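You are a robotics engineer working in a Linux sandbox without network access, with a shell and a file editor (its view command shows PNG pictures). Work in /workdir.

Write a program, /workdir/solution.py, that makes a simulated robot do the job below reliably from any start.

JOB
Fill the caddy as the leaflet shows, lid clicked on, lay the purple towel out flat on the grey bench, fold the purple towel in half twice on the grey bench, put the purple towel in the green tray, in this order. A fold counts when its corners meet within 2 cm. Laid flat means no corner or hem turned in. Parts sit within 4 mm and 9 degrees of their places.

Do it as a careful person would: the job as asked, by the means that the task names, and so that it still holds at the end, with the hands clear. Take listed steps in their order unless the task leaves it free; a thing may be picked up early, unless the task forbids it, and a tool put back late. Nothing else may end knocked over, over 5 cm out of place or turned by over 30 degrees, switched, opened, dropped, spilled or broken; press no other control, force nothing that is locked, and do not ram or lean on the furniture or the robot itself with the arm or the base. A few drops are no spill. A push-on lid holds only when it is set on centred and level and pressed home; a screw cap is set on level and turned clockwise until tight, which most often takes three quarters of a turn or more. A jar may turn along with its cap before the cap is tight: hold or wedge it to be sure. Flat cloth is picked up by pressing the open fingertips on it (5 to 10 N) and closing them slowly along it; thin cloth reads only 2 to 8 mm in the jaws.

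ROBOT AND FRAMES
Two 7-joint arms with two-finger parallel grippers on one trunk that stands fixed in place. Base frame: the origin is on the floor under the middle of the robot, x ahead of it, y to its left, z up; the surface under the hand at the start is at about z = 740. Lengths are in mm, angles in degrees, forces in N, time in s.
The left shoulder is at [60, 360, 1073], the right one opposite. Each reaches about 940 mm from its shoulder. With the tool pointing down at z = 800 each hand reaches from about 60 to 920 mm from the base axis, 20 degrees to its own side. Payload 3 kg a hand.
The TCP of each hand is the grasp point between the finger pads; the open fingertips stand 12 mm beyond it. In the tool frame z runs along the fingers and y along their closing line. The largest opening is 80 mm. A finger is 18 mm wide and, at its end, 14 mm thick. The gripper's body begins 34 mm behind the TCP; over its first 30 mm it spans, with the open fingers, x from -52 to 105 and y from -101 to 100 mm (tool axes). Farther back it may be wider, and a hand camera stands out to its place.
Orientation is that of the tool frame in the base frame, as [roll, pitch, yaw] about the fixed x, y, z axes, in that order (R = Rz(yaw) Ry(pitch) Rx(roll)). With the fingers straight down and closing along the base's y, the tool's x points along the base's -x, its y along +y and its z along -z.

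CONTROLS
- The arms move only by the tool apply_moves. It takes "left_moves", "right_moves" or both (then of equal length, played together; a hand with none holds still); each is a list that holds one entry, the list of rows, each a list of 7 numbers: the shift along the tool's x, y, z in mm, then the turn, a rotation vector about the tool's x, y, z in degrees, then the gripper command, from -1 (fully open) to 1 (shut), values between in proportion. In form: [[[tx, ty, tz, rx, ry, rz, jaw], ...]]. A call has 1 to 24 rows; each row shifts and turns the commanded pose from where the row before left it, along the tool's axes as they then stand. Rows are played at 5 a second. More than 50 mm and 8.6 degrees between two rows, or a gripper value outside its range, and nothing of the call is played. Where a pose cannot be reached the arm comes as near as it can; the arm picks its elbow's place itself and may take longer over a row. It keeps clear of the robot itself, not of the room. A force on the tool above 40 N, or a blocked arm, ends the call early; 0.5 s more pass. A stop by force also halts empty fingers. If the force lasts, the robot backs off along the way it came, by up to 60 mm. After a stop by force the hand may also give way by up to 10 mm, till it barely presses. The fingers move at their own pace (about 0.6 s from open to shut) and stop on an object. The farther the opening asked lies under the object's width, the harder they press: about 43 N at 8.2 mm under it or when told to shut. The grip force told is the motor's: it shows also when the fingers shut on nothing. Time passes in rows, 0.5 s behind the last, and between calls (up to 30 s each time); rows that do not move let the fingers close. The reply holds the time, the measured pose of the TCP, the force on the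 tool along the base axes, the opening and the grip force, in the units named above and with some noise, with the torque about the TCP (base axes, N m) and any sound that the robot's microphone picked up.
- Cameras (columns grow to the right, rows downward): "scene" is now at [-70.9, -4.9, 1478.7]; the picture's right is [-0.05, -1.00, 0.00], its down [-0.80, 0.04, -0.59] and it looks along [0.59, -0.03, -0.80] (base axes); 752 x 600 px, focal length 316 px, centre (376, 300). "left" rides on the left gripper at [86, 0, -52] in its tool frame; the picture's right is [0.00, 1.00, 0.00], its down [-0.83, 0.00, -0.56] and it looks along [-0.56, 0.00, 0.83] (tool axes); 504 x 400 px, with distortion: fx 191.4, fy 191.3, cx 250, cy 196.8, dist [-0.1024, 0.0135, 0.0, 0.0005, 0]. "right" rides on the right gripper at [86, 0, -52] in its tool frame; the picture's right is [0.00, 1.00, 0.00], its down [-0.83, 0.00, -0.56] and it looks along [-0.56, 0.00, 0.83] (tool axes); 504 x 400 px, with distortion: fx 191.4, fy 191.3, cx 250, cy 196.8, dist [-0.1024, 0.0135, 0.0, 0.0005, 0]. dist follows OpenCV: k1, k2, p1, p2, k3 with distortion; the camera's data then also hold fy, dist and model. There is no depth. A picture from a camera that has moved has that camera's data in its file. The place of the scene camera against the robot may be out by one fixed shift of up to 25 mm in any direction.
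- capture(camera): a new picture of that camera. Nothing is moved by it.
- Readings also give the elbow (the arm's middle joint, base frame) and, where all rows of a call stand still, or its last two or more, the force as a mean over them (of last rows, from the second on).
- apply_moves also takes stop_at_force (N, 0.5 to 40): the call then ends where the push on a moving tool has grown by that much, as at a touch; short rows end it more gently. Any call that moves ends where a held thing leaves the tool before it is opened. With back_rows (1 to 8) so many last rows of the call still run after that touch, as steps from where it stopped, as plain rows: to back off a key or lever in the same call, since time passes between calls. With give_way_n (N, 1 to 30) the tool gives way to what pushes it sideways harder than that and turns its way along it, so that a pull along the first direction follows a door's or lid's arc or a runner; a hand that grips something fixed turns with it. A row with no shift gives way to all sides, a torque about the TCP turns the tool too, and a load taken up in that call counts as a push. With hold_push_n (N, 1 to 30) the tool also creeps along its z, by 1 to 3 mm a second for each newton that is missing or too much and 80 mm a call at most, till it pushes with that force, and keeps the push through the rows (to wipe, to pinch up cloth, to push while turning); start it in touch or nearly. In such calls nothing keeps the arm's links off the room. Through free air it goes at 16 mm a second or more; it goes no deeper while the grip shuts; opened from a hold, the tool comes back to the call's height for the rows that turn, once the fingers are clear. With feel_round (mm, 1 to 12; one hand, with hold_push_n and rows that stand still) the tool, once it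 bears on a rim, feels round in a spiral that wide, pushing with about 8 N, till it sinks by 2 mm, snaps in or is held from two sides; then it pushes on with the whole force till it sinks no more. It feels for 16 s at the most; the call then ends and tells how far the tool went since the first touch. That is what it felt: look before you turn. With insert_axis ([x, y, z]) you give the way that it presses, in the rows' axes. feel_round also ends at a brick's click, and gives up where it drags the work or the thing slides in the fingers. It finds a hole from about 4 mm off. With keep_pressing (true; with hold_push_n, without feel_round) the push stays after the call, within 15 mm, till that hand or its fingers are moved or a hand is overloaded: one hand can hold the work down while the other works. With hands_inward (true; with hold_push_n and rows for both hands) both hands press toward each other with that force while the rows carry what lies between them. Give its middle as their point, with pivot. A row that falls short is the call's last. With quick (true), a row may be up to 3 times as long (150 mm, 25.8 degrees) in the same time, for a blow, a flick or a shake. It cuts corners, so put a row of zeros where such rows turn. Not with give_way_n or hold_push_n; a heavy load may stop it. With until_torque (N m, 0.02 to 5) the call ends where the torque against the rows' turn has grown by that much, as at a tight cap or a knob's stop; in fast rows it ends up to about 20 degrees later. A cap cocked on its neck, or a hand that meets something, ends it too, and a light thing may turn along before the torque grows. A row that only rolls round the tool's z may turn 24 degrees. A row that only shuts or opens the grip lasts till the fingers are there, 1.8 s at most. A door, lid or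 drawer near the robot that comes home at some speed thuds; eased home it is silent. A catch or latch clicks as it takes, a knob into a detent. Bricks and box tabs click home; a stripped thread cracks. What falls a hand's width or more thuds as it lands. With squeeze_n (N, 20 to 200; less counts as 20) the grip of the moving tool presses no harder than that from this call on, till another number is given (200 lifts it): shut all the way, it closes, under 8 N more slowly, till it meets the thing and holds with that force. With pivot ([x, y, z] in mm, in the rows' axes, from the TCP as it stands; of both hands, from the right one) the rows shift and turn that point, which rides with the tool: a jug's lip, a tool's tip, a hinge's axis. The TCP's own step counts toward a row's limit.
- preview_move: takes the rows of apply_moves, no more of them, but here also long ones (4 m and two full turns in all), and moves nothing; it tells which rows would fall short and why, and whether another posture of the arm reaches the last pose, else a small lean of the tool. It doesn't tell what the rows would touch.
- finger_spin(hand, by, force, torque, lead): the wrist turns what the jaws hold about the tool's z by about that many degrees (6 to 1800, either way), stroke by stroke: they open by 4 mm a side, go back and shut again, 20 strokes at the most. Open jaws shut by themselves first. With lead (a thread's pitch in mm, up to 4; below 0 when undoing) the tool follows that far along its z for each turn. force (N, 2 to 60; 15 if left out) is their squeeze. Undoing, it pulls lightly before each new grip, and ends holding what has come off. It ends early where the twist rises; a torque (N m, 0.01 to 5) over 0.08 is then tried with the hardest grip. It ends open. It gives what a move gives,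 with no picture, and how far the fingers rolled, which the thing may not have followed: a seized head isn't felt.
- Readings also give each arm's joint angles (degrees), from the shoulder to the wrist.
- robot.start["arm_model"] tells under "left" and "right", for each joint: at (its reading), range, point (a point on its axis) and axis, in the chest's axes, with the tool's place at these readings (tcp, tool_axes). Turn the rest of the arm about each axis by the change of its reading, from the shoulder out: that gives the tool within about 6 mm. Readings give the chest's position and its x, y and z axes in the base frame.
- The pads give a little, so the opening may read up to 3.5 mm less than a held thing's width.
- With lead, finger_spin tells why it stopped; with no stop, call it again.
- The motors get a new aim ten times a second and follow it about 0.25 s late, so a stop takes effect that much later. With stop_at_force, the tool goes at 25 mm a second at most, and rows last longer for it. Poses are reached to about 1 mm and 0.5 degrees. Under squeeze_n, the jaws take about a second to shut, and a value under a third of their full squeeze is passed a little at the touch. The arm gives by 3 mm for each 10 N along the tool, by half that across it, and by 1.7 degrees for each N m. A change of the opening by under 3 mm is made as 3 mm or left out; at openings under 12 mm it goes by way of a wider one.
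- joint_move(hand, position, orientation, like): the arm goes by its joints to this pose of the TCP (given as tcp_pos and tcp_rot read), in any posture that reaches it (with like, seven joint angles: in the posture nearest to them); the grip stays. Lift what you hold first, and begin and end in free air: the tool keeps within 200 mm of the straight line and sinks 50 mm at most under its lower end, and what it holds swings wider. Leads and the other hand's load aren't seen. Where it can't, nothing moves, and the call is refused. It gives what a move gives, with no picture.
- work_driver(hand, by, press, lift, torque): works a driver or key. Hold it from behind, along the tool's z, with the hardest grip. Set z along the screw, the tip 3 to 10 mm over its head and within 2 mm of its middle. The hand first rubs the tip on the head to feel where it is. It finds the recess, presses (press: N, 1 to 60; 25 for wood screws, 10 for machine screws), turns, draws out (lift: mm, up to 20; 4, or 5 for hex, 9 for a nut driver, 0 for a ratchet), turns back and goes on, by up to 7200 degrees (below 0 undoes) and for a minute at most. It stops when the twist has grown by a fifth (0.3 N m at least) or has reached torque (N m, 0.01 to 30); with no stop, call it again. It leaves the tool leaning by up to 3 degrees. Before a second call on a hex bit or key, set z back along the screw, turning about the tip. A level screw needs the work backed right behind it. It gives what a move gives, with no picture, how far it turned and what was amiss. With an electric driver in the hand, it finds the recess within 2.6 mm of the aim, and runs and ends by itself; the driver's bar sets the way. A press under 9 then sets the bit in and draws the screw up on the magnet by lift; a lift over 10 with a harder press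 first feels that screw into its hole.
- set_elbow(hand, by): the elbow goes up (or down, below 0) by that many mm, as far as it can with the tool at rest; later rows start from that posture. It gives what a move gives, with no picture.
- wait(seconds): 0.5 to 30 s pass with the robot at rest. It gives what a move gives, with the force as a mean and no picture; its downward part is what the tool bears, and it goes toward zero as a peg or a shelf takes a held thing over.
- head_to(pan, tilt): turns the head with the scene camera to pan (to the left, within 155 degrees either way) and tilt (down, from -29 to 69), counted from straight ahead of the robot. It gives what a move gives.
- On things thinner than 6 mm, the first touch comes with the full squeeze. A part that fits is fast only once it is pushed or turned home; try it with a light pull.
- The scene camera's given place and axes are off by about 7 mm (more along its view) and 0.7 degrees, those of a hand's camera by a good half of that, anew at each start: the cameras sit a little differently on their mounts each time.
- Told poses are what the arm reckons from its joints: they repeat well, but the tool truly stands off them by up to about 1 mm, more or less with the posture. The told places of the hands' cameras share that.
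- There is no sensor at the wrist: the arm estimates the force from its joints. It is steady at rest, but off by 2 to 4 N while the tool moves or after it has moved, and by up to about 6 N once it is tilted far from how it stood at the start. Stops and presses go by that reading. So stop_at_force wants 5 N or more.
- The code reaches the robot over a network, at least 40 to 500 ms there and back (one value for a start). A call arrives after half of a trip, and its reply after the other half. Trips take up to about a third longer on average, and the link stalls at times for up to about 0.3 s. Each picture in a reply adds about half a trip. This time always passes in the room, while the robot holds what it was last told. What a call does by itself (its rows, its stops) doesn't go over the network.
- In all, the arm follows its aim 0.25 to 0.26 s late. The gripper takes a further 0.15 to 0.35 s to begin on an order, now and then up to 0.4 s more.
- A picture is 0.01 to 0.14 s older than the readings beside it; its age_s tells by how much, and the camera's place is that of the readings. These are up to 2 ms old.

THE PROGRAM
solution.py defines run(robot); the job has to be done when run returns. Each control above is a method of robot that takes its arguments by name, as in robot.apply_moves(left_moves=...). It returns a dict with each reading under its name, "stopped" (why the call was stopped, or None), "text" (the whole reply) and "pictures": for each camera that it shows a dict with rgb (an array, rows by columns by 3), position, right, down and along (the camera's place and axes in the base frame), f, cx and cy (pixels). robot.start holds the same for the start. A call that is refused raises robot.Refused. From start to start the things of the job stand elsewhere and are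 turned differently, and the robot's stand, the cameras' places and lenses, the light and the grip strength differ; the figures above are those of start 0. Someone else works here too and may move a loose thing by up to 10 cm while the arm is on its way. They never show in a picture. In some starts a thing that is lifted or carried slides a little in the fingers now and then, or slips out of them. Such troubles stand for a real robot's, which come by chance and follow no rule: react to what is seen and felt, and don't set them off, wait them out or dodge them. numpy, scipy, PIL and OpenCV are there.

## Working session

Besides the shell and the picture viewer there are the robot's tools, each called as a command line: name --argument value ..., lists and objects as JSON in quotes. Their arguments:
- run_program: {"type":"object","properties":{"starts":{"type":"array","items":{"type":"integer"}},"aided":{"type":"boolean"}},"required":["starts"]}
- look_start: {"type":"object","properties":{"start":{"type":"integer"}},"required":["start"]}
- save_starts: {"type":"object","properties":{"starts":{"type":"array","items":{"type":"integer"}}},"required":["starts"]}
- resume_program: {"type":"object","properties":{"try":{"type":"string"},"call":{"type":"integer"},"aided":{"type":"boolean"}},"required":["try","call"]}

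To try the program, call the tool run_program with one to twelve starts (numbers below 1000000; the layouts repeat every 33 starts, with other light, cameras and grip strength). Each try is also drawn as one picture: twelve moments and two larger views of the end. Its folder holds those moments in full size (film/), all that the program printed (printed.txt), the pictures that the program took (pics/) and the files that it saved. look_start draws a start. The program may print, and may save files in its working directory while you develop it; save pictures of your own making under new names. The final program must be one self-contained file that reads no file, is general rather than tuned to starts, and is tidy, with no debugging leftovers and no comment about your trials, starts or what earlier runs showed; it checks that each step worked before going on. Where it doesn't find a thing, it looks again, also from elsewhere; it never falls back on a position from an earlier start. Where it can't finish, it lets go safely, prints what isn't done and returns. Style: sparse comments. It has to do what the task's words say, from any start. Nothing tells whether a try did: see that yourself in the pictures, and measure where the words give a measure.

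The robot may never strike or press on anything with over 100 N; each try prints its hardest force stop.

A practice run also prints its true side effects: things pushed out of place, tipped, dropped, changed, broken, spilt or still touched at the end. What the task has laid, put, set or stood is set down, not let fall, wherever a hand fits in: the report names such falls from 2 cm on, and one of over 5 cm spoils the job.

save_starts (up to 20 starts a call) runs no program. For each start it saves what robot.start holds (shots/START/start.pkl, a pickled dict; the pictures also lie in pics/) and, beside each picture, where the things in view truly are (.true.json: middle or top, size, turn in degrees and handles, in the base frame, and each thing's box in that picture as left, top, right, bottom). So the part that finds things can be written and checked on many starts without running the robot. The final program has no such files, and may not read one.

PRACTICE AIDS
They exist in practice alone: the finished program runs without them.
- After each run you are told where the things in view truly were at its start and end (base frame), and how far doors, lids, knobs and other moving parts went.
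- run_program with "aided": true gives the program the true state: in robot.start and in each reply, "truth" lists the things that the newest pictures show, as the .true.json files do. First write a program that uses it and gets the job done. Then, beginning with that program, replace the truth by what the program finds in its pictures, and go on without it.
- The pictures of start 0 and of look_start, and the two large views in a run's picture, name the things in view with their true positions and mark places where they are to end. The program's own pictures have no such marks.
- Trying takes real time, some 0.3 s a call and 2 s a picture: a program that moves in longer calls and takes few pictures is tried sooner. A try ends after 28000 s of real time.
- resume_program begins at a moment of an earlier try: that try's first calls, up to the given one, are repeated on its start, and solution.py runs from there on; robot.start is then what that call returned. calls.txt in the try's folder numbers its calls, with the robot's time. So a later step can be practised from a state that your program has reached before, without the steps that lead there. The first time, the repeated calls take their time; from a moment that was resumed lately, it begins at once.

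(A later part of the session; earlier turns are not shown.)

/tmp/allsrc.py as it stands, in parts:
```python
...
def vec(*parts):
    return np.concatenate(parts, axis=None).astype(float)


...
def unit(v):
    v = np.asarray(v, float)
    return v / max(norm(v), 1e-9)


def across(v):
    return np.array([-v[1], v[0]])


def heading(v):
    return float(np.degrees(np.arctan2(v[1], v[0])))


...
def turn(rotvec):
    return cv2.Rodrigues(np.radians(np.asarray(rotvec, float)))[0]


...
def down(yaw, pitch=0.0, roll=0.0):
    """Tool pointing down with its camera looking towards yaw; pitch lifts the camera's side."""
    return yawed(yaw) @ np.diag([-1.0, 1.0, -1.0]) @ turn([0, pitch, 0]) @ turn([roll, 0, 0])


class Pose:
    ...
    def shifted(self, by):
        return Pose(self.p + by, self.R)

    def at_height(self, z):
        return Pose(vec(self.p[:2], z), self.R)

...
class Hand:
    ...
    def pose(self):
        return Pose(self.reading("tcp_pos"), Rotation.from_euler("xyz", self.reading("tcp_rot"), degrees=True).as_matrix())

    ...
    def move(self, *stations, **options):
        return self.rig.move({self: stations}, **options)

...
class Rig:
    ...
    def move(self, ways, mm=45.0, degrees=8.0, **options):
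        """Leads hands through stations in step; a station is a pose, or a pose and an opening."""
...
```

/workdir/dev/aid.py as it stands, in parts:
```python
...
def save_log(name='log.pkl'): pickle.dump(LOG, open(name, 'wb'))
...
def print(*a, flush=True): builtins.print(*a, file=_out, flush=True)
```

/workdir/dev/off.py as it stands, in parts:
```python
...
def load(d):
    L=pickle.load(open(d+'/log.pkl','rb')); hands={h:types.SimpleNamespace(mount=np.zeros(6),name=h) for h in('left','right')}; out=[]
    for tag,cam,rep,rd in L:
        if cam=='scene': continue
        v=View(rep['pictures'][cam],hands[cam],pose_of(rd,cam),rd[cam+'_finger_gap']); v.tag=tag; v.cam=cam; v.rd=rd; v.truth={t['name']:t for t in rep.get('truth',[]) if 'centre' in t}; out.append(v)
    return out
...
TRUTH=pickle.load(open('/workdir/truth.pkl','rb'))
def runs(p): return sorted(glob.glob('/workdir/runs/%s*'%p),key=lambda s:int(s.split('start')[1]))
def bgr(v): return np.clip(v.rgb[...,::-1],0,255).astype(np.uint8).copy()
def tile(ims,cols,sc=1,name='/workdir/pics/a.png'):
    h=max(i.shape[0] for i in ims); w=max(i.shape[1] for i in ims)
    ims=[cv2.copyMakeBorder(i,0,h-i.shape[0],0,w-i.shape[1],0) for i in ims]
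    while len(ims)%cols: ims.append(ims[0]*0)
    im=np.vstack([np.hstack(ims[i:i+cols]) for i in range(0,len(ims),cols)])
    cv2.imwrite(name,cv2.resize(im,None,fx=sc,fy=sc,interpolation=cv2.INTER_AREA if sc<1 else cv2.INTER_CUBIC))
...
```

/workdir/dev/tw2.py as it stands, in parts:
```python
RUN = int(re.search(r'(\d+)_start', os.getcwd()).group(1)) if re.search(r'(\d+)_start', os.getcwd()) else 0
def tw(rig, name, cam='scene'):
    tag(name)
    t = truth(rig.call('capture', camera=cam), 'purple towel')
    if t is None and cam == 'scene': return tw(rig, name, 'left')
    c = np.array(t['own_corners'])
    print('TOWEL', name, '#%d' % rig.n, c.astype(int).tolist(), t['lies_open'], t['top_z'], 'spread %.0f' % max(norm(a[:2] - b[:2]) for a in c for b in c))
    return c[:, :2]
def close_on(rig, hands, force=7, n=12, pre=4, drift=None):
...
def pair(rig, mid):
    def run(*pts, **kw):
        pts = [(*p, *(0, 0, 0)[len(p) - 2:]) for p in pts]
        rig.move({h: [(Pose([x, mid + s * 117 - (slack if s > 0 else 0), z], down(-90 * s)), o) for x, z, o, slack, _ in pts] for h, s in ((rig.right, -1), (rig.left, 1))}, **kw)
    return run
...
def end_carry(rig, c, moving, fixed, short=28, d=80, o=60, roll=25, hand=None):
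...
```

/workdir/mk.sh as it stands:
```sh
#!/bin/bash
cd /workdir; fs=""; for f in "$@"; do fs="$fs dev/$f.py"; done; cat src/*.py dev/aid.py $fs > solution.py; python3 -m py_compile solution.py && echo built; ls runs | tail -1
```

resume_program --try "runs/012_start211" --call 10 --aided true

```text
start 211: the program ran to its end; ended at 94 s after 23 calls; force stops 0; side effects: none; picture: runs/020_start211/film.png
truly, at the start (base frame, mm): hand cream jar middle [453.0, -173.0, 765.0], turned -90.0 degrees; nail oil bottle middle [373.0, -287.0, 781.0], turned 59.0 degrees; sanding block middle [327.0, -433.0, 752.0], turned -169.0 degrees; nail file middle [316.0, -275.0, 805.0], turned -90.0 degrees; cuticle stick middle [317.0, -312.0, 805.0], turned -90.0 degrees; dotting pen middle [318.0, -352.0, 806.0], turned -90.0 degrees; dusting brush middle [400.0, -344.0, 787.0], turned 45.0 degrees; cream jar lid middle [373.0, -170.0, 754.0], turned -9.0 degrees; purple towel middle [444.0, 48.0, 754.0], its own corners [[460.0, 60.0, 743.0], [557.0, -28.0, 746.0], [390.0, -109.0, 743.0], [325.0, 146.0, 743.0]], 48% lying open; grey bench top [648.0, 52.0, 740.0], turned -90.0 degrees; green tray top [441.0, 337.0, 744.0], turned -73.0 degrees; wooden caddy middle [558.0, -253.0, 762.0], turned -90.0 degrees; caddy work board middle [453.0, -253.0, 755.0], turned -90.0 degrees; caddy leaflet middle [769.0, -17.0, 873.0], turned -84.0 degrees; green tray middle [441.0, 337.0, 749.0], turned -73.0 degrees; laundry bin middle [805.0, -369.0, 770.0], turned -88.0 degrees
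truly, at the end (base frame, mm): hand cream jar middle [453.0, -173.0, 765.0], turned -90.0 degrees; nail oil bottle middle [373.0, -287.0, 781.0], turned 59.0 degrees; sanding block middle [327.0, -433.0, 752.0], turned -169.0 degrees; nail file middle [316.0, -275.0, 805.0], turned -90.0 degrees; cuticle stick middle [317.0, -312.0, 805.0], turned -90.0 degrees; dotting pen middle [318.0, -352.0, 806.0], turned -90.0 degrees; dusting brush middle [400.0, -344.0, 787.0], turned 45.0 degrees; cream jar lid middle [373.0, -170.0, 754.0], turned -9.0 degrees; purple towel middle [425.0, -16.0, 756.0], its own corners [[363.0, -67.0, 789.0], [358.0, -103.0, 744.0], [390.0, -100.0, 749.0], [372.0, -76.0, 782.0]], 28% lying open; grey bench top [648.0, 52.0, 740.0], turned -90.0 degrees; green tray top [441.0, 337.0, 744.0], turned -73.0 degrees; caddy work board middle [453.0, -253.0, 755.0], turned -90.0 degrees; wooden caddy middle [558.0, -253.0, 762.0], turned -90.0 degrees; caddy leaflet middle [769.0, -17.0, 873.0], turned -84.0 degrees; green tray middle [441.0, 337.0, 749.0], turned -73.0 degrees
```

```bash
cd /workdir && cat > dev/pv.py <<'EOF'
"""pv.py RUNDIR [tag-substrings] : crops round the towel"""
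import sys,pickle,cv2,numpy as np,glob
from off import tile
ims=[]
for d in sys.argv[1].split(','):
    d=glob.glob('/workdir/runs/%s*'%d)[0]
    for tag,cam,rep,rd in pickle.load(open(d+'/log.pkl','rb')):
        if len(sys.argv)>2 and not any(s in tag for s in sys.argv[2].split(',')): continue
        im=rep['pictures'][cam]['rgb'][...,::-1].copy()
        t=[t for t in rep.get('truth',[]) if t['name']=='purple towel' and 'box' in t]
        if t:
            l,tp,r,b=t[0]['box']; h=int(max(r-l,b-tp)/2+15); c=((l+r)/2,(tp+b)/2); im=cv2.getRectSubPix(im,(2*h,2*h),c)
        im=cv2.resize(im,(300,300),interpolation=cv2.INTER_CUBIC); im=np.clip(im*min(2,230/np.percentile(im,97)),0,255).astype(np.uint8)
        cv2.putText(im,d.split('/')[-1][:3]+' '+tag,(4,16),0,.5,(0,255,0),1); ims.append(im)
tile(ims,int(sys.argv[3]) if len(sys.argv)>3 else 4)
EOF
grep -E 'TOWEL|STOP|VAR|!' runs/020*/out.txt | cut -c1-170; cd dev; python3 pv.py 020
```

```text
VAR 0 0
TOWEL start #1 [[604, 179, 744], [604, -99, 745], [283, -98, 743], [281, 174, 743]] 0.96 751.0 spread 424
#3 start apply {'hold_push_n': 7} t=43.3 STOP | l p[307.1, 153.1, 756.8] f[0, 0, 0] gap 8.8 gf 1 q[40, 17, 2, 166, 8, -3, -55] e248 | r p[307.9, -77.4, 756.5] f[0, 0, 3] 
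   ! stopped in row 13 (left hand): the held thing left the tool
TOWEL hang #7 [[283, 176, 774], [317, -93, 772], [318, -96, 1060], [308, 176, 1047]] 0.13 1073.0 spread 274
TOWEL half #9 [[328, 177, 743], [332, -98, 744], [529, -95, 865], [518, 176, 853]] 0.64 879.0 spread 338
TOWEL down1 #11 [[314, 169, 743], [333, -99, 744], [363, -94, 752], [347, 171, 748]] 0.49 769.0 spread 270
TOWEL fold1 #15 [[318, 169, 743], [358, -103, 744], [389, -100, 749], [338, 169, 749]] 0.5 771.0 spread 278
TOWEL pinched2 #18 [[339, 167, 743], [358, -103, 744], [389, -100, 749], [357, 161, 751]] 0.45 778.0 spread 272
TOWEL down2 #20 [[366, 19, 791], [358, -103, 743], [389, -100, 749], [379, 7, 798]] 0.26 804.0 spread 122
TOWEL fold2 #23 [[363, -67, 789], [358, -103, 744], [390, -100, 749], [372, -76, 782]] 0.28 792.0 spread 43
```

View /workdir/pics/a.png

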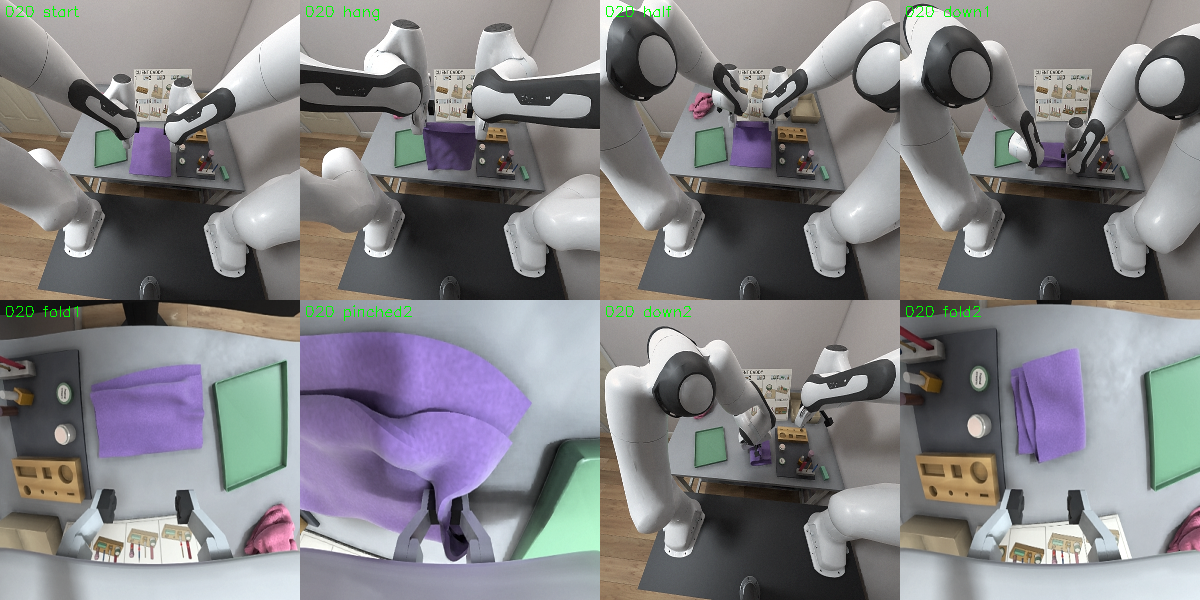

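```bash
cd /workdir && cat > dev/g1.py <<'EOF'
def run(robot):
    rig = Rig(robot); L, R = rig.left, rig.right
    k = RUN - 21; slack, late = [(16, 0), (16, 1)][k]
    print('VAR', slack, late)
    try:
        c = tw(rig, 'half'); go = pair(rig, (L.pose.p[1] + R.pose.p[1]) / 2); x = c[:2, 0].mean() + 30
        L.opening = R.opening = 0
        s = slack * (1 - late)
        go((510, 875, 0, s), (x + 45, 815, 0, s), (x, 772, 0, s), (x, 770, 0, slack), mm=20)
        tw(rig, 'down1')
        go(*[(x, 770, o, slack) for o in (0, 15, 30, 45, 55, 55)], (x, 820, 55, slack), (x + 50, 920, 55), mm=35)
        R.move(Pose([430, c[1][1] - 150, 1000], down(45)))
        L.move(Pose([x + 110, c.mean(0)[1], 930], down(0, 20)))
        c = tw(rig, 'fold1', 'left')
        end_carry(rig, c, (0, 3), (1, 2), 15 - slack / 2)
    finally:
        save_log()
EOF
./mk.sh tw2 g1; cat runs/020_start211/calls.txt | head -22 | tail -14
```

```text
built
020_start211
9 32.8 s apply_moves
10 33.3 s capture
11 34.0 s capture
12 36.4 s apply_moves
13 43.3 s apply_moves
14 45.6 s apply_moves
15 47.2 s apply_moves
16 51.3 s apply_moves
17 51.7 s capture
18 56.0 s apply_moves
19 56.4 s capture
20 60.0 s apply_moves
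21 60.6 s capture
22 69.5 s apply_moves
```

resume_program --try "runs/020_start211" --call 18 --aided true

```text
start 211: the program ran to its end; ended at 95 s after 15 calls; force stops 0; side effects: none; picture: runs/021_start211/film.png
truly, at the start (base frame, mm): hand cream jar middle [453.0, -173.0, 765.0], turned -90.0 degrees; nail oil bottle middle [373.0, -287.0, 781.0], turned 59.0 degrees; sanding block middle [327.0, -433.0, 752.0], turned -169.0 degrees; nail file middle [316.0, -275.0, 805.0], turned -90.0 degrees; cuticle stick middle [317.0, -312.0, 805.0], turned -90.0 degrees; dotting pen middle [318.0, -352.0, 806.0], turned -90.0 degrees; dusting brush middle [400.0, -344.0, 787.0], turned 45.0 degrees; cream jar lid middle [373.0, -170.0, 754.0], turned -9.0 degrees; purple towel middle [444.0, 48.0, 754.0], its own corners [[460.0, 60.0, 743.0], [557.0, -28.0, 746.0], [390.0, -109.0, 743.0], [325.0, 146.0, 743.0]], 48% lying open; grey bench top [648.0, 52.0, 740.0], turned -90.0 degrees; green tray top [441.0, 337.0, 744.0], turned -73.0 degrees; wooden caddy middle [558.0, -253.0, 762.0], turned -90.0 degrees; caddy work board middle [453.0, -253.0, 755.0], turned -90.0 degrees; caddy leaflet middle [769.0, -17.0, 873.0], turned -84.0 degrees; green tray middle [441.0, 337.0, 749.0], turned -73.0 degrees; laundry bin middle [805.0, -369.0, 770.0], turned -88.0 degrees
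truly, at the end (base frame, mm): hand cream jar middle [453.0, -173.0, 765.0], turned -90.0 degrees; nail oil bottle middle [373.0, -287.0, 781.0], turned 59.0 degrees; sanding block middle [327.0, -433.0, 752.0], turned -169.0 degrees; nail file middle [316.0, -275.0, 805.0], turned -90.0 degrees; cuticle stick middle [317.0, -312.0, 805.0], turned -90.0 degrees; dotting pen middle [318.0, -352.0, 806.0], turned -90.0 degrees; dusting brush middle [400.0, -344.0, 787.0], turned 45.0 degrees; cream jar lid middle [373.0, -170.0, 754.0], turned -9.0 degrees; purple towel middle [412.0, -32.0, 756.0], its own corners [[344.0, -101.0, 774.0], [332.0, -99.0, 743.0], [354.0, -99.0, 749.0], [346.0, -103.0, 767.0]], 26% lying open; grey bench top [648.0, 52.0, 740.0], turned -90.0 degrees; green tray top [441.0, 337.0, 744.0], turned -73.0 degrees; caddy work board middle [453.0, -253.0, 755.0], turned -90.0 degrees; wooden caddy middle [558.0, -253.0, 762.0], turned -90.0 degrees; caddy leaflet middle [769.0, -17.0, 873.0], turned -84.0 degrees; green tray middle [441.0, 337.0, 749.0], turned -73.0 degrees
```

resume_program --try "runs/020_start211" --call 18 --aided true

```text
start 211: the program ran to its end; ended at 94 s after 15 calls; force stops 0; side effects: none; picture: runs/022_start211/film.png
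truly, at the start (base frame, mm): hand cream jar middle [453.0, -173.0, 765.0], turned -90.0 degrees; nail oil bottle middle [373.0, -287.0, 781.0], turned 59.0 degrees; sanding block middle [327.0, -433.0, 752.0], turned -169.0 degrees; nail file middle [316.0, -275.0, 805.0], turned -90.0 degrees; cuticle stick middle [317.0, -312.0, 805.0], turned -90.0 degrees; dotting pen middle [318.0, -352.0, 806.0], turned -90.0 degrees; dusting brush middle [400.0, -344.0, 787.0], turned 45.0 degrees; cream jar lid middle [373.0, -170.0, 754.0], turned -9.0 degrees; purple towel middle [444.0, 48.0, 754.0], its own corners [[460.0, 60.0, 743.0], [557.0, -28.0, 746.0], [390.0, -109.0, 743.0], [325.0, 146.0, 743.0]], 48% lying open; grey bench top [648.0, 52.0, 740.0], turned -90.0 degrees; green tray top [441.0, 337.0, 744.0], turned -73.0 degrees; wooden caddy middle [558.0, -253.0, 762.0], turned -90.0 degrees; caddy work board middle [453.0, -253.0, 755.0], turned -90.0 degrees; caddy leaflet middle [769.0, -17.0, 873.0], turned -84.0 degrees; green tray middle [441.0, 337.0, 749.0], turned -73.0 degrees; laundry bin middle [805.0, -369.0, 770.0], turned -88.0 degrees
truly, at the end (base frame, mm): hand cream jar middle [453.0, -173.0, 765.0], turned -90.0 degrees; nail oil bottle middle [373.0, -287.0, 781.0], turned 59.0 degrees; sanding block middle [327.0, -433.0, 752.0], turned -169.0 degrees; nail file middle [316.0, -275.0, 805.0], turned -90.0 degrees; cuticle stick middle [317.0, -312.0, 805.0], turned -90.0 degrees; dotting pen middle [318.0, -352.0, 806.0], turned -90.0 degrees; dusting brush middle [400.0, -344.0, 787.0], turned 45.0 degrees; cream jar lid middle [373.0, -170.0, 754.0], turned -9.0 degrees; purple towel middle [409.0, -35.0, 756.0], its own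 corners [[346.0, -91.0, 786.0], [335.0, -104.0, 743.0], [355.0, -104.0, 749.0], [337.0, -100.0, 787.0]], 25% lying open; grey bench top [648.0, 52.0, 740.0], turned -90.0 degrees; green tray top [441.0, 337.0, 744.0], turned -73.0 degrees; caddy work board middle [453.0, -253.0, 755.0], turned -90.0 degrees; wooden caddy middle [558.0, -253.0, 762.0], turned -90.0 degrees; caddy leaflet middle [769.0, -17.0, 873.0], turned -84.0 degrees; green tray middle [441.0, 337.0, 749.0], turned -73.0 degrees
```

```bash
cd /workdir; grep -h -E 'TOWEL|STOP|VAR|!' runs/02[12]*/out.txt | cut -c1-170; cd dev; python3 pv.py 021,022 fold1,pinched2,fold2 3
```

```text
VAR 16 0
TOWEL half #1 [[328, 177, 743], [332, -98, 744], [529, -95, 865], [518, 176, 853]] 0.64 879.0 spread 338
TOWEL down1 #3 [[325, 177, 743], [330, -100, 744], [360, -95, 756], [346, 162, 749]] 0.49 773.0 spread 277
TOWEL fold1 #7 [[325, 176, 743], [333, -102, 744], [354, -102, 750], [338, 161, 749]] 0.5 776.0 spread 280
TOWEL pinched2 #10 [[345, 173, 743], [332, -98, 744], [352, -98, 749], [343, 157, 761]] 0.45 780.0 spread 271
TOWEL down2 #12 [[336, -32, 776], [332, -99, 743], [354, -99, 749], [344, -69, 803]] 0.23 811.0 spread 69
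TOWEL fold2 #15 [[344, -101, 774], [332, -99, 743], [354, -99, 749], [346, -103, 767]] 0.26 783.0 spread 22
VAR 16 1
TOWEL half #1 [[328, 177, 743], [332, -98, 744], [529, -95, 865], [518, 176, 853]] 0.64 879.0 spread 338
TOWEL down1 #3 [[323, 163, 743], [332, -100, 744], [360, -95, 755], [345, 161, 749]] 0.48 773.0 spread 263
TOWEL fold1 #7 [[321, 167, 743], [336, -105, 743], [356, -104, 751], [324, 160, 749]] 0.49 771.0 spread 273
TOWEL pinched2 #10 [[352, 162, 743], [335, -104, 744], [355, -103, 750], [342, 158, 747]] 0.44 777.0 spread 267
TOWEL down2 #12 [[350, -17, 789], [335, -104, 743], [355, -103, 749], [339, -28, 798]] 0.25 805.0 spread 88
TOWEL fold2 #15 [[346, -91, 786], [335, -104, 743], [355, -104, 749], [337, -100, 787]] 0.25 792.0 spread 20
```

View /workdir/pics/a.png

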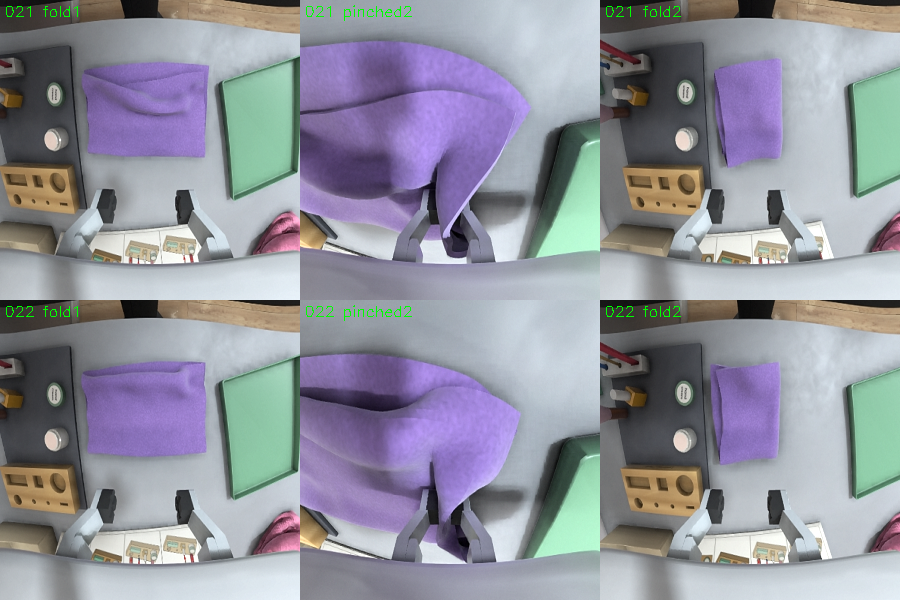

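```bash
cd /workdir && cat > dev/g1.py <<'EOF'
def run(robot):
    rig = Rig(robot); L, R = rig.left, rig.right
    k = RUN - 23; slack, zr, sweep = [(14, 770, 45), (14, 785, 45)][k]
    print('VAR', slack, zr, sweep)
    try:
        go = pair(rig, (L.pose.p[1] + R.pose.p[1]) / 2)
        L.opening = R.opening = 0
        go((320, 860), (335, 920), mm=20)
        c = tw(rig, 'half'); x = c[:2, 0].mean() - 52
        go((380, 885, 0, slack), (x - 15, 805, 0, slack), (x, zr, 0, slack), mm=20)
        tw(rig, 'down1')
        go((x, zr, 24, slack), (x, zr, 24, slack), (x + 20, zr + 6, 24, slack), (x + sweep, zr + 10, 24, slack), (x + sweep + 5, 830, 24, slack), (x, 920, 24), mm=25)
        R.move(Pose([430, c[1][1] - 150, 1000], down(45)))
        L.move(Pose([x + 30, c.mean(0)[1], 930], down(0, 20)))
        c = tw(rig, 'fold1', 'left')
        end_carry(rig, c, (0, 3), (1, 2), 20 - slack / 2, -80)
    finally:
        save_log()
EOF
./mk.sh tw2 g1
```

```text
built
022_start211
```

resume_program --try "runs/020_start211" --call 15 --aided true

```text
start 211: the program ran to its end; ended at 87 s after 16 calls; force stops 0; side effects: none; picture: runs/023_start211/film.png
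truly, at the start (base frame, mm): hand cream jar middle [453.0, -173.0, 765.0], turned -90.0 degrees; nail oil bottle middle [373.0, -287.0, 781.0], turned 59.0 degrees; sanding block middle [327.0, -433.0, 752.0], turned -169.0 degrees; nail file middle [316.0, -275.0, 805.0], turned -90.0 degrees; cuticle stick middle [317.0, -312.0, 805.0], turned -90.0 degrees; dotting pen middle [318.0, -352.0, 806.0], turned -90.0 degrees; dusting brush middle [400.0, -344.0, 787.0], turned 45.0 degrees; cream jar lid middle [373.0, -170.0, 754.0], turned -9.0 degrees; purple towel middle [444.0, 48.0, 754.0], its own corners [[460.0, 60.0, 743.0], [557.0, -28.0, 746.0], [390.0, -109.0, 743.0], [325.0, 146.0, 743.0]], 48% lying open; grey bench top [648.0, 52.0, 740.0], turned -90.0 degrees; green tray top [441.0, 337.0, 744.0], turned -73.0 degrees; wooden caddy middle [558.0, -253.0, 762.0], turned -90.0 degrees; caddy work board middle [453.0, -253.0, 755.0], turned -90.0 degrees; caddy leaflet middle [769.0, -17.0, 873.0], turned -84.0 degrees; green tray middle [441.0, 337.0, 749.0], turned -73.0 degrees; laundry bin middle [805.0, -369.0, 770.0], turned -88.0 degrees
truly, at the end (base frame, mm): hand cream jar middle [453.0, -173.0, 765.0], turned -90.0 degrees; nail oil bottle middle [373.0, -287.0, 781.0], turned 59.0 degrees; sanding block middle [327.0, -433.0, 752.0], turned -169.0 degrees; nail file middle [316.0, -275.0, 805.0], turned -90.0 degrees; cuticle stick middle [317.0, -312.0, 805.0], turned -90.0 degrees; dotting pen middle [318.0, -352.0, 806.0], turned -90.0 degrees; dusting brush middle [400.0, -344.0, 787.0], turned 45.0 degrees; cream jar lid middle [373.0, -170.0, 754.0], turned -9.0 degrees; purple towel middle [437.0, -38.0, 757.0], its own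 corners [[497.0, 16.0, 775.0], [521.0, -97.0, 745.0], [473.0, -109.0, 753.0], [449.0, -123.0, 755.0]], 26% lying open; grey bench top [648.0, 52.0, 740.0], turned -90.0 degrees; green tray top [441.0, 337.0, 744.0], turned -73.0 degrees; caddy leaflet middle [769.0, -17.0, 873.0], turned -84.0 degrees; caddy work board middle [453.0, -253.0, 755.0], turned -90.0 degrees; wooden caddy middle [558.0, -253.0, 762.0], turned -90.0 degrees; laundry bin middle [805.0, -369.0, 770.0], turned -88.0 degrees
```

resume_program --try "runs/020_start211" --call 15 --aided true

```text
start 211: the program ran to its end; ended at 83 s after 16 calls; force stops 0; side effects: none; picture: runs/024_start211/film.png
truly, at the start (base frame, mm): hand cream jar middle [453.0, -173.0, 765.0], turned -90.0 degrees; nail oil bottle middle [373.0, -287.0, 781.0], turned 59.0 degrees; sanding block middle [327.0, -433.0, 752.0], turned -169.0 degrees; nail file middle [316.0, -275.0, 805.0], turned -90.0 degrees; cuticle stick middle [317.0, -312.0, 805.0], turned -90.0 degrees; dotting pen middle [318.0, -352.0, 806.0], turned -90.0 degrees; dusting brush middle [400.0, -344.0, 787.0], turned 45.0 degrees; cream jar lid middle [373.0, -170.0, 754.0], turned -9.0 degrees; purple towel middle [444.0, 48.0, 754.0], its own corners [[460.0, 60.0, 743.0], [557.0, -28.0, 746.0], [390.0, -109.0, 743.0], [325.0, 146.0, 743.0]], 48% lying open; grey bench top [648.0, 52.0, 740.0], turned -90.0 degrees; green tray top [441.0, 337.0, 744.0], turned -73.0 degrees; wooden caddy middle [558.0, -253.0, 762.0], turned -90.0 degrees; caddy work board middle [453.0, -253.0, 755.0], turned -90.0 degrees; caddy leaflet middle [769.0, -17.0, 873.0], turned -84.0 degrees; green tray middle [441.0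, 337.0, 749.0], turned -73.0 degrees; laundry bin middle [805.0, -369.0, 770.0], turned -88.0 degrees
truly, at the end (base frame, mm): hand cream jar middle [453.0, -173.0, 765.0], turned -90.0 degrees; nail oil bottle middle [373.0, -287.0, 781.0], turned 59.0 degrees; sanding block middle [327.0, -433.0, 752.0], turned -169.0 degrees; nail file middle [316.0, -275.0, 805.0], turned -90.0 degrees; cuticle stick middle [317.0, -312.0, 805.0], turned -90.0 degrees; dotting pen middle [318.0, -352.0, 806.0], turned -90.0 degrees; dusting brush middle [400.0, -344.0, 787.0], turned 45.0 degrees; cream jar lid middle [373.0, -170.0, 754.0], turned -9.0 degrees; purple towel middle [440.0, -37.0, 757.0], its own corners [[504.0, 15.0, 773.0], [524.0, -96.0, 745.0], [470.0, -109.0, 751.0], [449.0, -125.0, 755.0]], 25% lying open; grey bench top [648.0, 52.0, 740.0], turned -90.0 degrees; green tray top [441.0, 337.0, 744.0], turned -73.0 degrees; caddy leaflet middle [769.0, -17.0, 873.0], turned -84.0 degrees; caddy work board middle [453.0, -253.0, 755.0], turned -90.0 degrees; wooden caddy middle [558.0, -253.0, 762.0], turned -90.0 degrees; laundry bin middle [805.0, -369.0, 770.0], turned -88.0 degrees
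```

```bash
cd /workdir; grep -h -E 'TOWEL|STOP|VAR|!' runs/02[34]*/out.txt | cut -c1-170; cd dev; python3 pv.py 023,024 fold1,pinched2,fold2 3
```

```text
VAR 14 770 45
TOWEL half #2 [[523, 179, 744], [524, -96, 745], [335, -95, 906], [322, 175, 896]] 0.62 919.0 spread 338
TOWEL down1 #4 [[523, 175, 744], [525, -96, 745], [472, -96, 756], [457, 163, 754]] 0.51 769.0 spread 276
TOWEL fold1 #8 [[523, 177, 744], [520, -98, 745], [462, -104, 756], [447, 169, 755]] 0.5 766.0 spread 288
TOWEL pinched2 #11 [[499, 174, 746], [520, -98, 745], [462, -104, 756], [436, 159, 769]] 0.45 774.0 spread 280
TOWEL down2 #13 [[484, 20, 790], [521, -97, 745], [473, -110, 758], [419, -43, 801]] 0.22 813.0 spread 130
TOWEL fold2 #16 [[497, 16, 775], [521, -97, 745], [473, -109, 753], [449, -123, 755]] 0.26 792.0 spread 147
VAR 14 785 45
TOWEL half #2 [[523, 179, 744], [524, -96, 745], [335, -95, 906], [322, 175, 896]] 0.62 919.0 spread 338
TOWEL down1 #4 [[523, 179, 744], [524, -96, 745], [472, -96, 771], [460, 162, 760]] 0.49 784.0 spread 280
TOWEL fold1 #8 [[523, 179, 744], [524, -96, 745], [462, -105, 757], [436, 167, 755]] 0.5 766.0 spread 290
TOWEL pinched2 #11 [[502, 177, 744], [523, -97, 745], [464, -106, 758], [428, 157, 766]] 0.45 778.0 spread 286
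TOWEL down2 #13 [[490, 26, 789], [524, -96, 745], [471, -110, 760], [447, -18, 813]] 0.23 814.0 spread 137
TOWEL fold2 #16 [[504, 15, 773], [524, -96, 745], [470, -109, 751], [449, -125, 755]] 0.25 792.0 spread 150
```

View /workdir/pics/a.png

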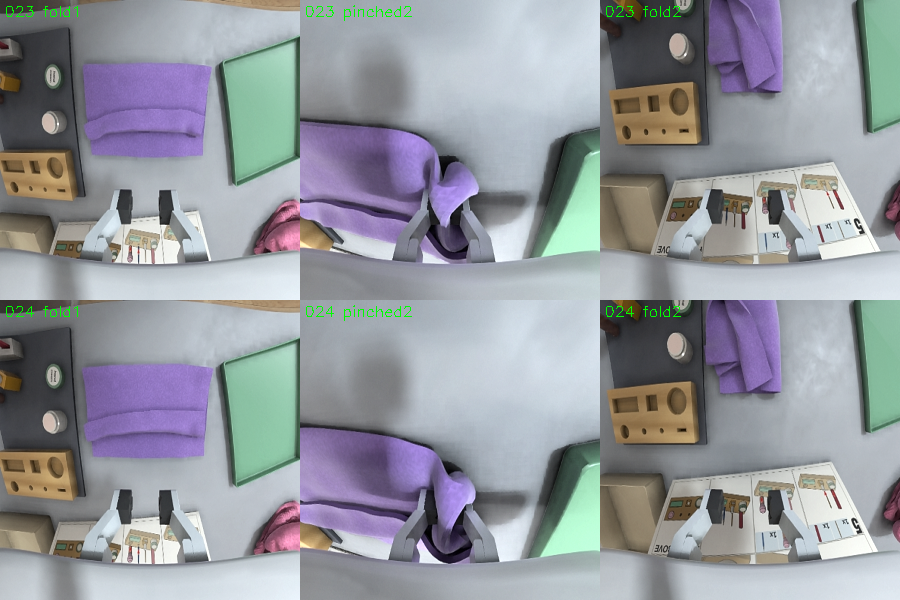

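```bash
cd /workdir && cat >> dev/tw2.py <<'EOF'
def mid_lift(rig, c, roll=15, bias=0, o=50):
    L, R = rig.left, rig.right
    u = unit(c[0] + c[1] - c[2] - c[3]); v = across(u); a = heading(v)
    pr, pl = (c[1] + c[2]) / 2 + 26 * v + bias * u, (c[0] + c[3]) / 2 - 26 * v + bias * u
    def run(pts, **kw):
        rig.move({h: [(Pose(vec(p + f * u, z), turn(vec(-v * r, 0)) @ down(y)), o) for f, z, r, o in pts] for h, p, y in ((R, pr, a), (L, pl, a - 180))}, **kw)
    run([(0, 850, 0, o), (0, 759, 0, o)])
    close_on(rig, [R, L])
    run([(0, 800, 0, 0), (50, 928, roll, 0), (90, 928, roll, 0)], mm=28)
    tw(rig, 'hang1')
    run([(50, 885, roll, 0), (0, 845, min(roll, 30), 0), (-70, 785, 15, 0), (-100, 764, 15, 0)], mm=20)
    run([(-100, 766, 15, 30), (-100, 766, 15, 30), (-115, 820, 0, 30), (-20, 930, 0, 30)], mm=35)
    return tw(rig, 'fold1', 'left')
def still(hand, n): return [hand.aim.shifted([0.1 * (i % 2), 0, 0]) for i in range(n)]
EOF
cat > dev/g1.py <<'EOF'
def run(robot):
    rig = Rig(robot); L, R = rig.left, rig.right
    try:
        c = tw(rig, 'start')
        c = mid_lift(rig, c, 0, 10)
        pin = c[3] + [1, -12]
        for i, force in enumerate((2, 5)):
            p = c[3] + [-45, -112]
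            rig.move({L: [(Pose(vec(pin, z), down(-90, -12)), 0) for z in (850, 761)], R: [(Pose(vec(p, z), down(90, -12)), 0) for z in (850, 768)]})
            L.move(*still(L, 5), hold_push_n=8, keep_pressing=True)
            R.move(*still(R, 8), hold_push_n=force)
            R.move(R.aim.shifted([0, -15, 0]), mm=2.5, hold_push_n=force)
            R.move(R.aim.at_height(850)); L.move(L.aim.at_height(850))
            tw(rig, 'dragged', 'left')
    finally:
        save_log()
EOF
./mk.sh tw2 g1
```

```text
built
024_start211
```

resume_program --try "runs/012_start211" --call 10 --aided true

```text
start 211: the program ran to its end; ended at 80 s after 22 calls; force stops 0; side effects: none; picture: runs/025_start211/film.png
truly, at the start (base frame, mm): hand cream jar middle [453.0, -173.0, 765.0], turned -90.0 degrees; nail oil bottle middle [373.0, -287.0, 781.0], turned 59.0 degrees; sanding block middle [327.0, -433.0, 752.0], turned -169.0 degrees; nail file middle [316.0, -275.0, 805.0], turned -90.0 degrees; cuticle stick middle [317.0, -312.0, 805.0], turned -90.0 degrees; dotting pen middle [318.0, -352.0, 806.0], turned -90.0 degrees; dusting brush middle [400.0, -344.0, 787.0], turned 45.0 degrees; cream jar lid middle [373.0, -170.0, 754.0], turned -9.0 degrees; purple towel middle [444.0, 48.0, 754.0], its own corners [[460.0, 60.0, 743.0], [557.0, -28.0, 746.0], [390.0, -109.0, 743.0], [325.0, 146.0, 743.0]], 48% lying open; grey bench top [648.0, 52.0, 740.0], turned -90.0 degrees; green tray top [441.0, 337.0, 744.0], turned -73.0 degrees; wooden caddy middle [558.0, -253.0, 762.0], turned -90.0 degrees; caddy work board middle [453.0, -253.0, 755.0], turned -90.0 degrees; caddy leaflet middle [769.0, -17.0, 873.0], turned -84.0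 degrees; green tray middle [441.0, 337.0, 749.0], turned -73.0 degrees; laundry bin middle [805.0, -369.0, 770.0], turned -88.0 degrees
truly, at the end (base frame, mm): hand cream jar middle [453.0, -173.0, 765.0], turned -90.0 degrees; nail oil bottle middle [373.0, -287.0, 781.0], turned 59.0 degrees; sanding block middle [327.0, -433.0, 752.0], turned -169.0 degrees; nail file middle [316.0, -275.0, 805.0], turned -90.0 degrees; cuticle stick middle [317.0, -312.0, 805.0], turned -90.0 degrees; dotting pen middle [318.0, -352.0, 806.0], turned -90.0 degrees; dusting brush middle [400.0, -344.0, 787.0], turned 45.0 degrees; cream jar lid middle [373.0, -170.0, 754.0], turned -9.0 degrees; purple towel middle [424.0, 35.0, 749.0], its own corners [[488.0, 177.0, 754.0], [491.0, -98.0, 752.0], [518.0, -96.0, 743.0], [445.0, 170.0, 743.0]], 46% lying open; grey bench top [648.0, 52.0, 740.0], turned -90.0 degrees; green tray top [441.0, 337.0, 744.0], turned -73.0 degrees; green tray middle [441.0, 337.0, 749.0], turned -73.0 degrees; caddy work board middle [453.0, -253.0, 755.0], turned -90.0 degrees; wooden caddy middle [558.0, -253.0, 762.0], turned -90.0 degrees; caddy leaflet middle [769.0, -17.0, 873.0], turned -84.0 degrees
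```

```bash
cd /workdir; grep -h -E 'TOWEL|STOP|VAR|!|hold_push' runs/025*/out.txt | cut -c1-150; cd dev; python3 pv.py 025 fold1,dragged 3
```

```text
TOWEL start #1 [[604, 179, 744], [604, -99, 745], [283, -98, 743], [281, 174, 743]] 0.96 751.0 spread 424
#3 start apply {'hold_push_n': 7} t=43.5  | l p[453.7, 149.5, 756.0] f[0, 2, 9] gap 4.2 gf 30 q[36, 25, -5, 144, 12, 11, -71] e245 | r p[453.8, -72.5,
TOWEL hang1 #5 [[551, 177, 778], [551, -96, 780], [531, -98, 749], [536, 175, 745]] 0.08 931.0 spread 276
TOWEL fold1 #8 [[487, 177, 756], [487, -98, 751], [514, -97, 743], [445, 169, 743]] 0.45 773.0 spread 275
#10 fold1 apply {'hold_push_n': 8, 'keep_pressing': True} t=59.7  | l p[445.1, 157.8, 761.3] f[-1, 0, 8] gap 0.0 gf 23 q[10, 24, 19, 147, 36, 5, -99] 
#11 fold1 apply {'hold_push_n': 2} t=62.2  | r p[398.0, 56.7, 766.9] f[-1, 0, 2] gap 0.0 gf 20 q[34, 32, 15, 133, 5, 7, -49] e-211 real 107
#12 fold1 apply {'hold_push_n': 2} t=64.3  | r p[398.2, 42.4, 765.2] f[0, 1, 2] gap 0.0 gf 20 q[32, 31, 16, 135, 5, 6, -50] e-218 real 112
   ! right hand out of reach, approached as far as the arm can: row 2 (row 2: the arm would meet the other arm; short by 7.0 mm and 0.0 degrees)
TOWEL dragged #15 [[488, 177, 754], [488, -97, 751], [515, -97, 743], [445, 170, 743]] 0.45 773.0 spread 276
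#17 dragged apply {'hold_push_n': 8, 'keep_pressing': True} t=71.4  | l p[445.6, 157.2, 761.4] f[0, 0, 8] gap 0.0 gf 24 q[10, 24, 19, 148, 36, 4, -98]
#18 dragged apply {'hold_push_n': 5} t=73.9  | r p[400.0, 57.4, 760.2] f[0, 1, 5] gap 0.0 gf 21 q[33, 33, 15, 133, 3, 7, -47] e-209 real 139
#19 dragged apply {'hold_push_n': 5} t=76.1  | r p[400.2, 44.3, 760.0] f[0, 4, 7] gap 0.0 gf 21 q[31, 32, 16, 134, 2, 6, -48] e-217 real 148
   ! right hand out of reach, approached as far as the arm can: row 3 (row 3: the arm would meet the other arm; short by 4.0 mm and 0.0 degrees)
TOWEL dragged #22 [[488, 177, 754], [491, -98, 752], [518, -96, 743], [445, 170, 743]] 0.46 773.0 spread 276
```

View /workdir/pics/a.png

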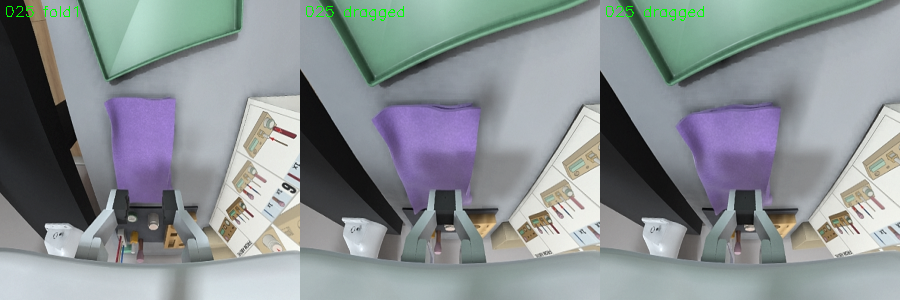

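```bash
cd /workdir; ls; ls src dev; wc -l src/*.py dev/*.py; cat mk.sh
```

```text
__pycache__
dev
mk.sh
pics
runs
shots
solution.py
src
start0
tab.py
truth.pkl
dev:
aid.py
c0.py
c1.py
cal1.py
cam.py
col.py
col2.py
e1.py
e2.py
e3.py
e4.py
f1.py
felt.py
g1.py
hooks.py
k1.py
k2.py
kin.py
last.py
lib0.py
lib1.py
mont.py
mounts.pkl
off.py
ov1.py
ov2.py
p1.py
p2.py
pv.py
sh2.py
shapes.py
show.py
t1.py
t2.py
t3.py
t4.py
t5.py
tw.py
tw2.py
v1.py
v2.py
v3.py
v4.py
v5.py
v6.py
v7.py
v8.py
w1.py
w2.py
w3.py
w4.py

src:
10_core.py
20_rig.py
30_view.py
40_room.py
45_search.py
50_parts.py
60_filling.py
   219 src/10_core.py
   104 src/20_rig.py
   201 src/30_view.py
   152 src/40_room.py
    57 src/45_search.py
    75 src/50_parts.py
   407 src/60_filling.py
    45 dev/aid.py
    22 dev/c0.py
    92 dev/c1.py
    57 dev/cal1.py
    14 dev/cam.py
    17 dev/col.py
     9 dev/col2.py
    24 dev/e1.py
    50 dev/e2.py
    22 dev/e3.py
    25 dev/e4.py
    11 dev/f1.py
    11 dev/felt.py
    16 dev/g1.py
    44 dev/hooks.py
    11 dev/k1.py
    14 dev/k2.py
    17 dev/kin.py
    12 dev/last.py
    57 dev/lib0.py
    90 dev/lib1.py
    12 dev/mont.py
    25 dev/off.py
    22 dev/ov1.py
     9 dev/ov2.py
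    31 dev/p1.py
    19 dev/p2.py
    15 dev/pv.py
     9 dev/sh2.py
    36 dev/shapes.py
    22 dev/show.py
    23 dev/t1.py
    34 dev/t2.py
    24 dev/t3.py
    33 dev/t4.py
    36 dev/t5.py
   107 dev/tw.py
    59 dev/tw2.py
    18 dev/v1.py
     8 dev/v2.py
    47 dev/v3.py
    24 dev/v4.py
     8 dev/v5.py
    15 dev/v6.py
    14 dev/v7.py
    10 dev/v8.py
     3 dev/w1.py
    10 dev/w2.py
    20 dev/w3.py
    20 dev/w4.py
  2588 total
#!/bin/bash
cd /workdir; fs=""; for f in "$@"; do fs="$fs dev/$f.py"; done; cat src/*.py dev/aid.py $fs > solution.py; python3 -m py_compile solution.py && echo built; ls runs | tail -1
```

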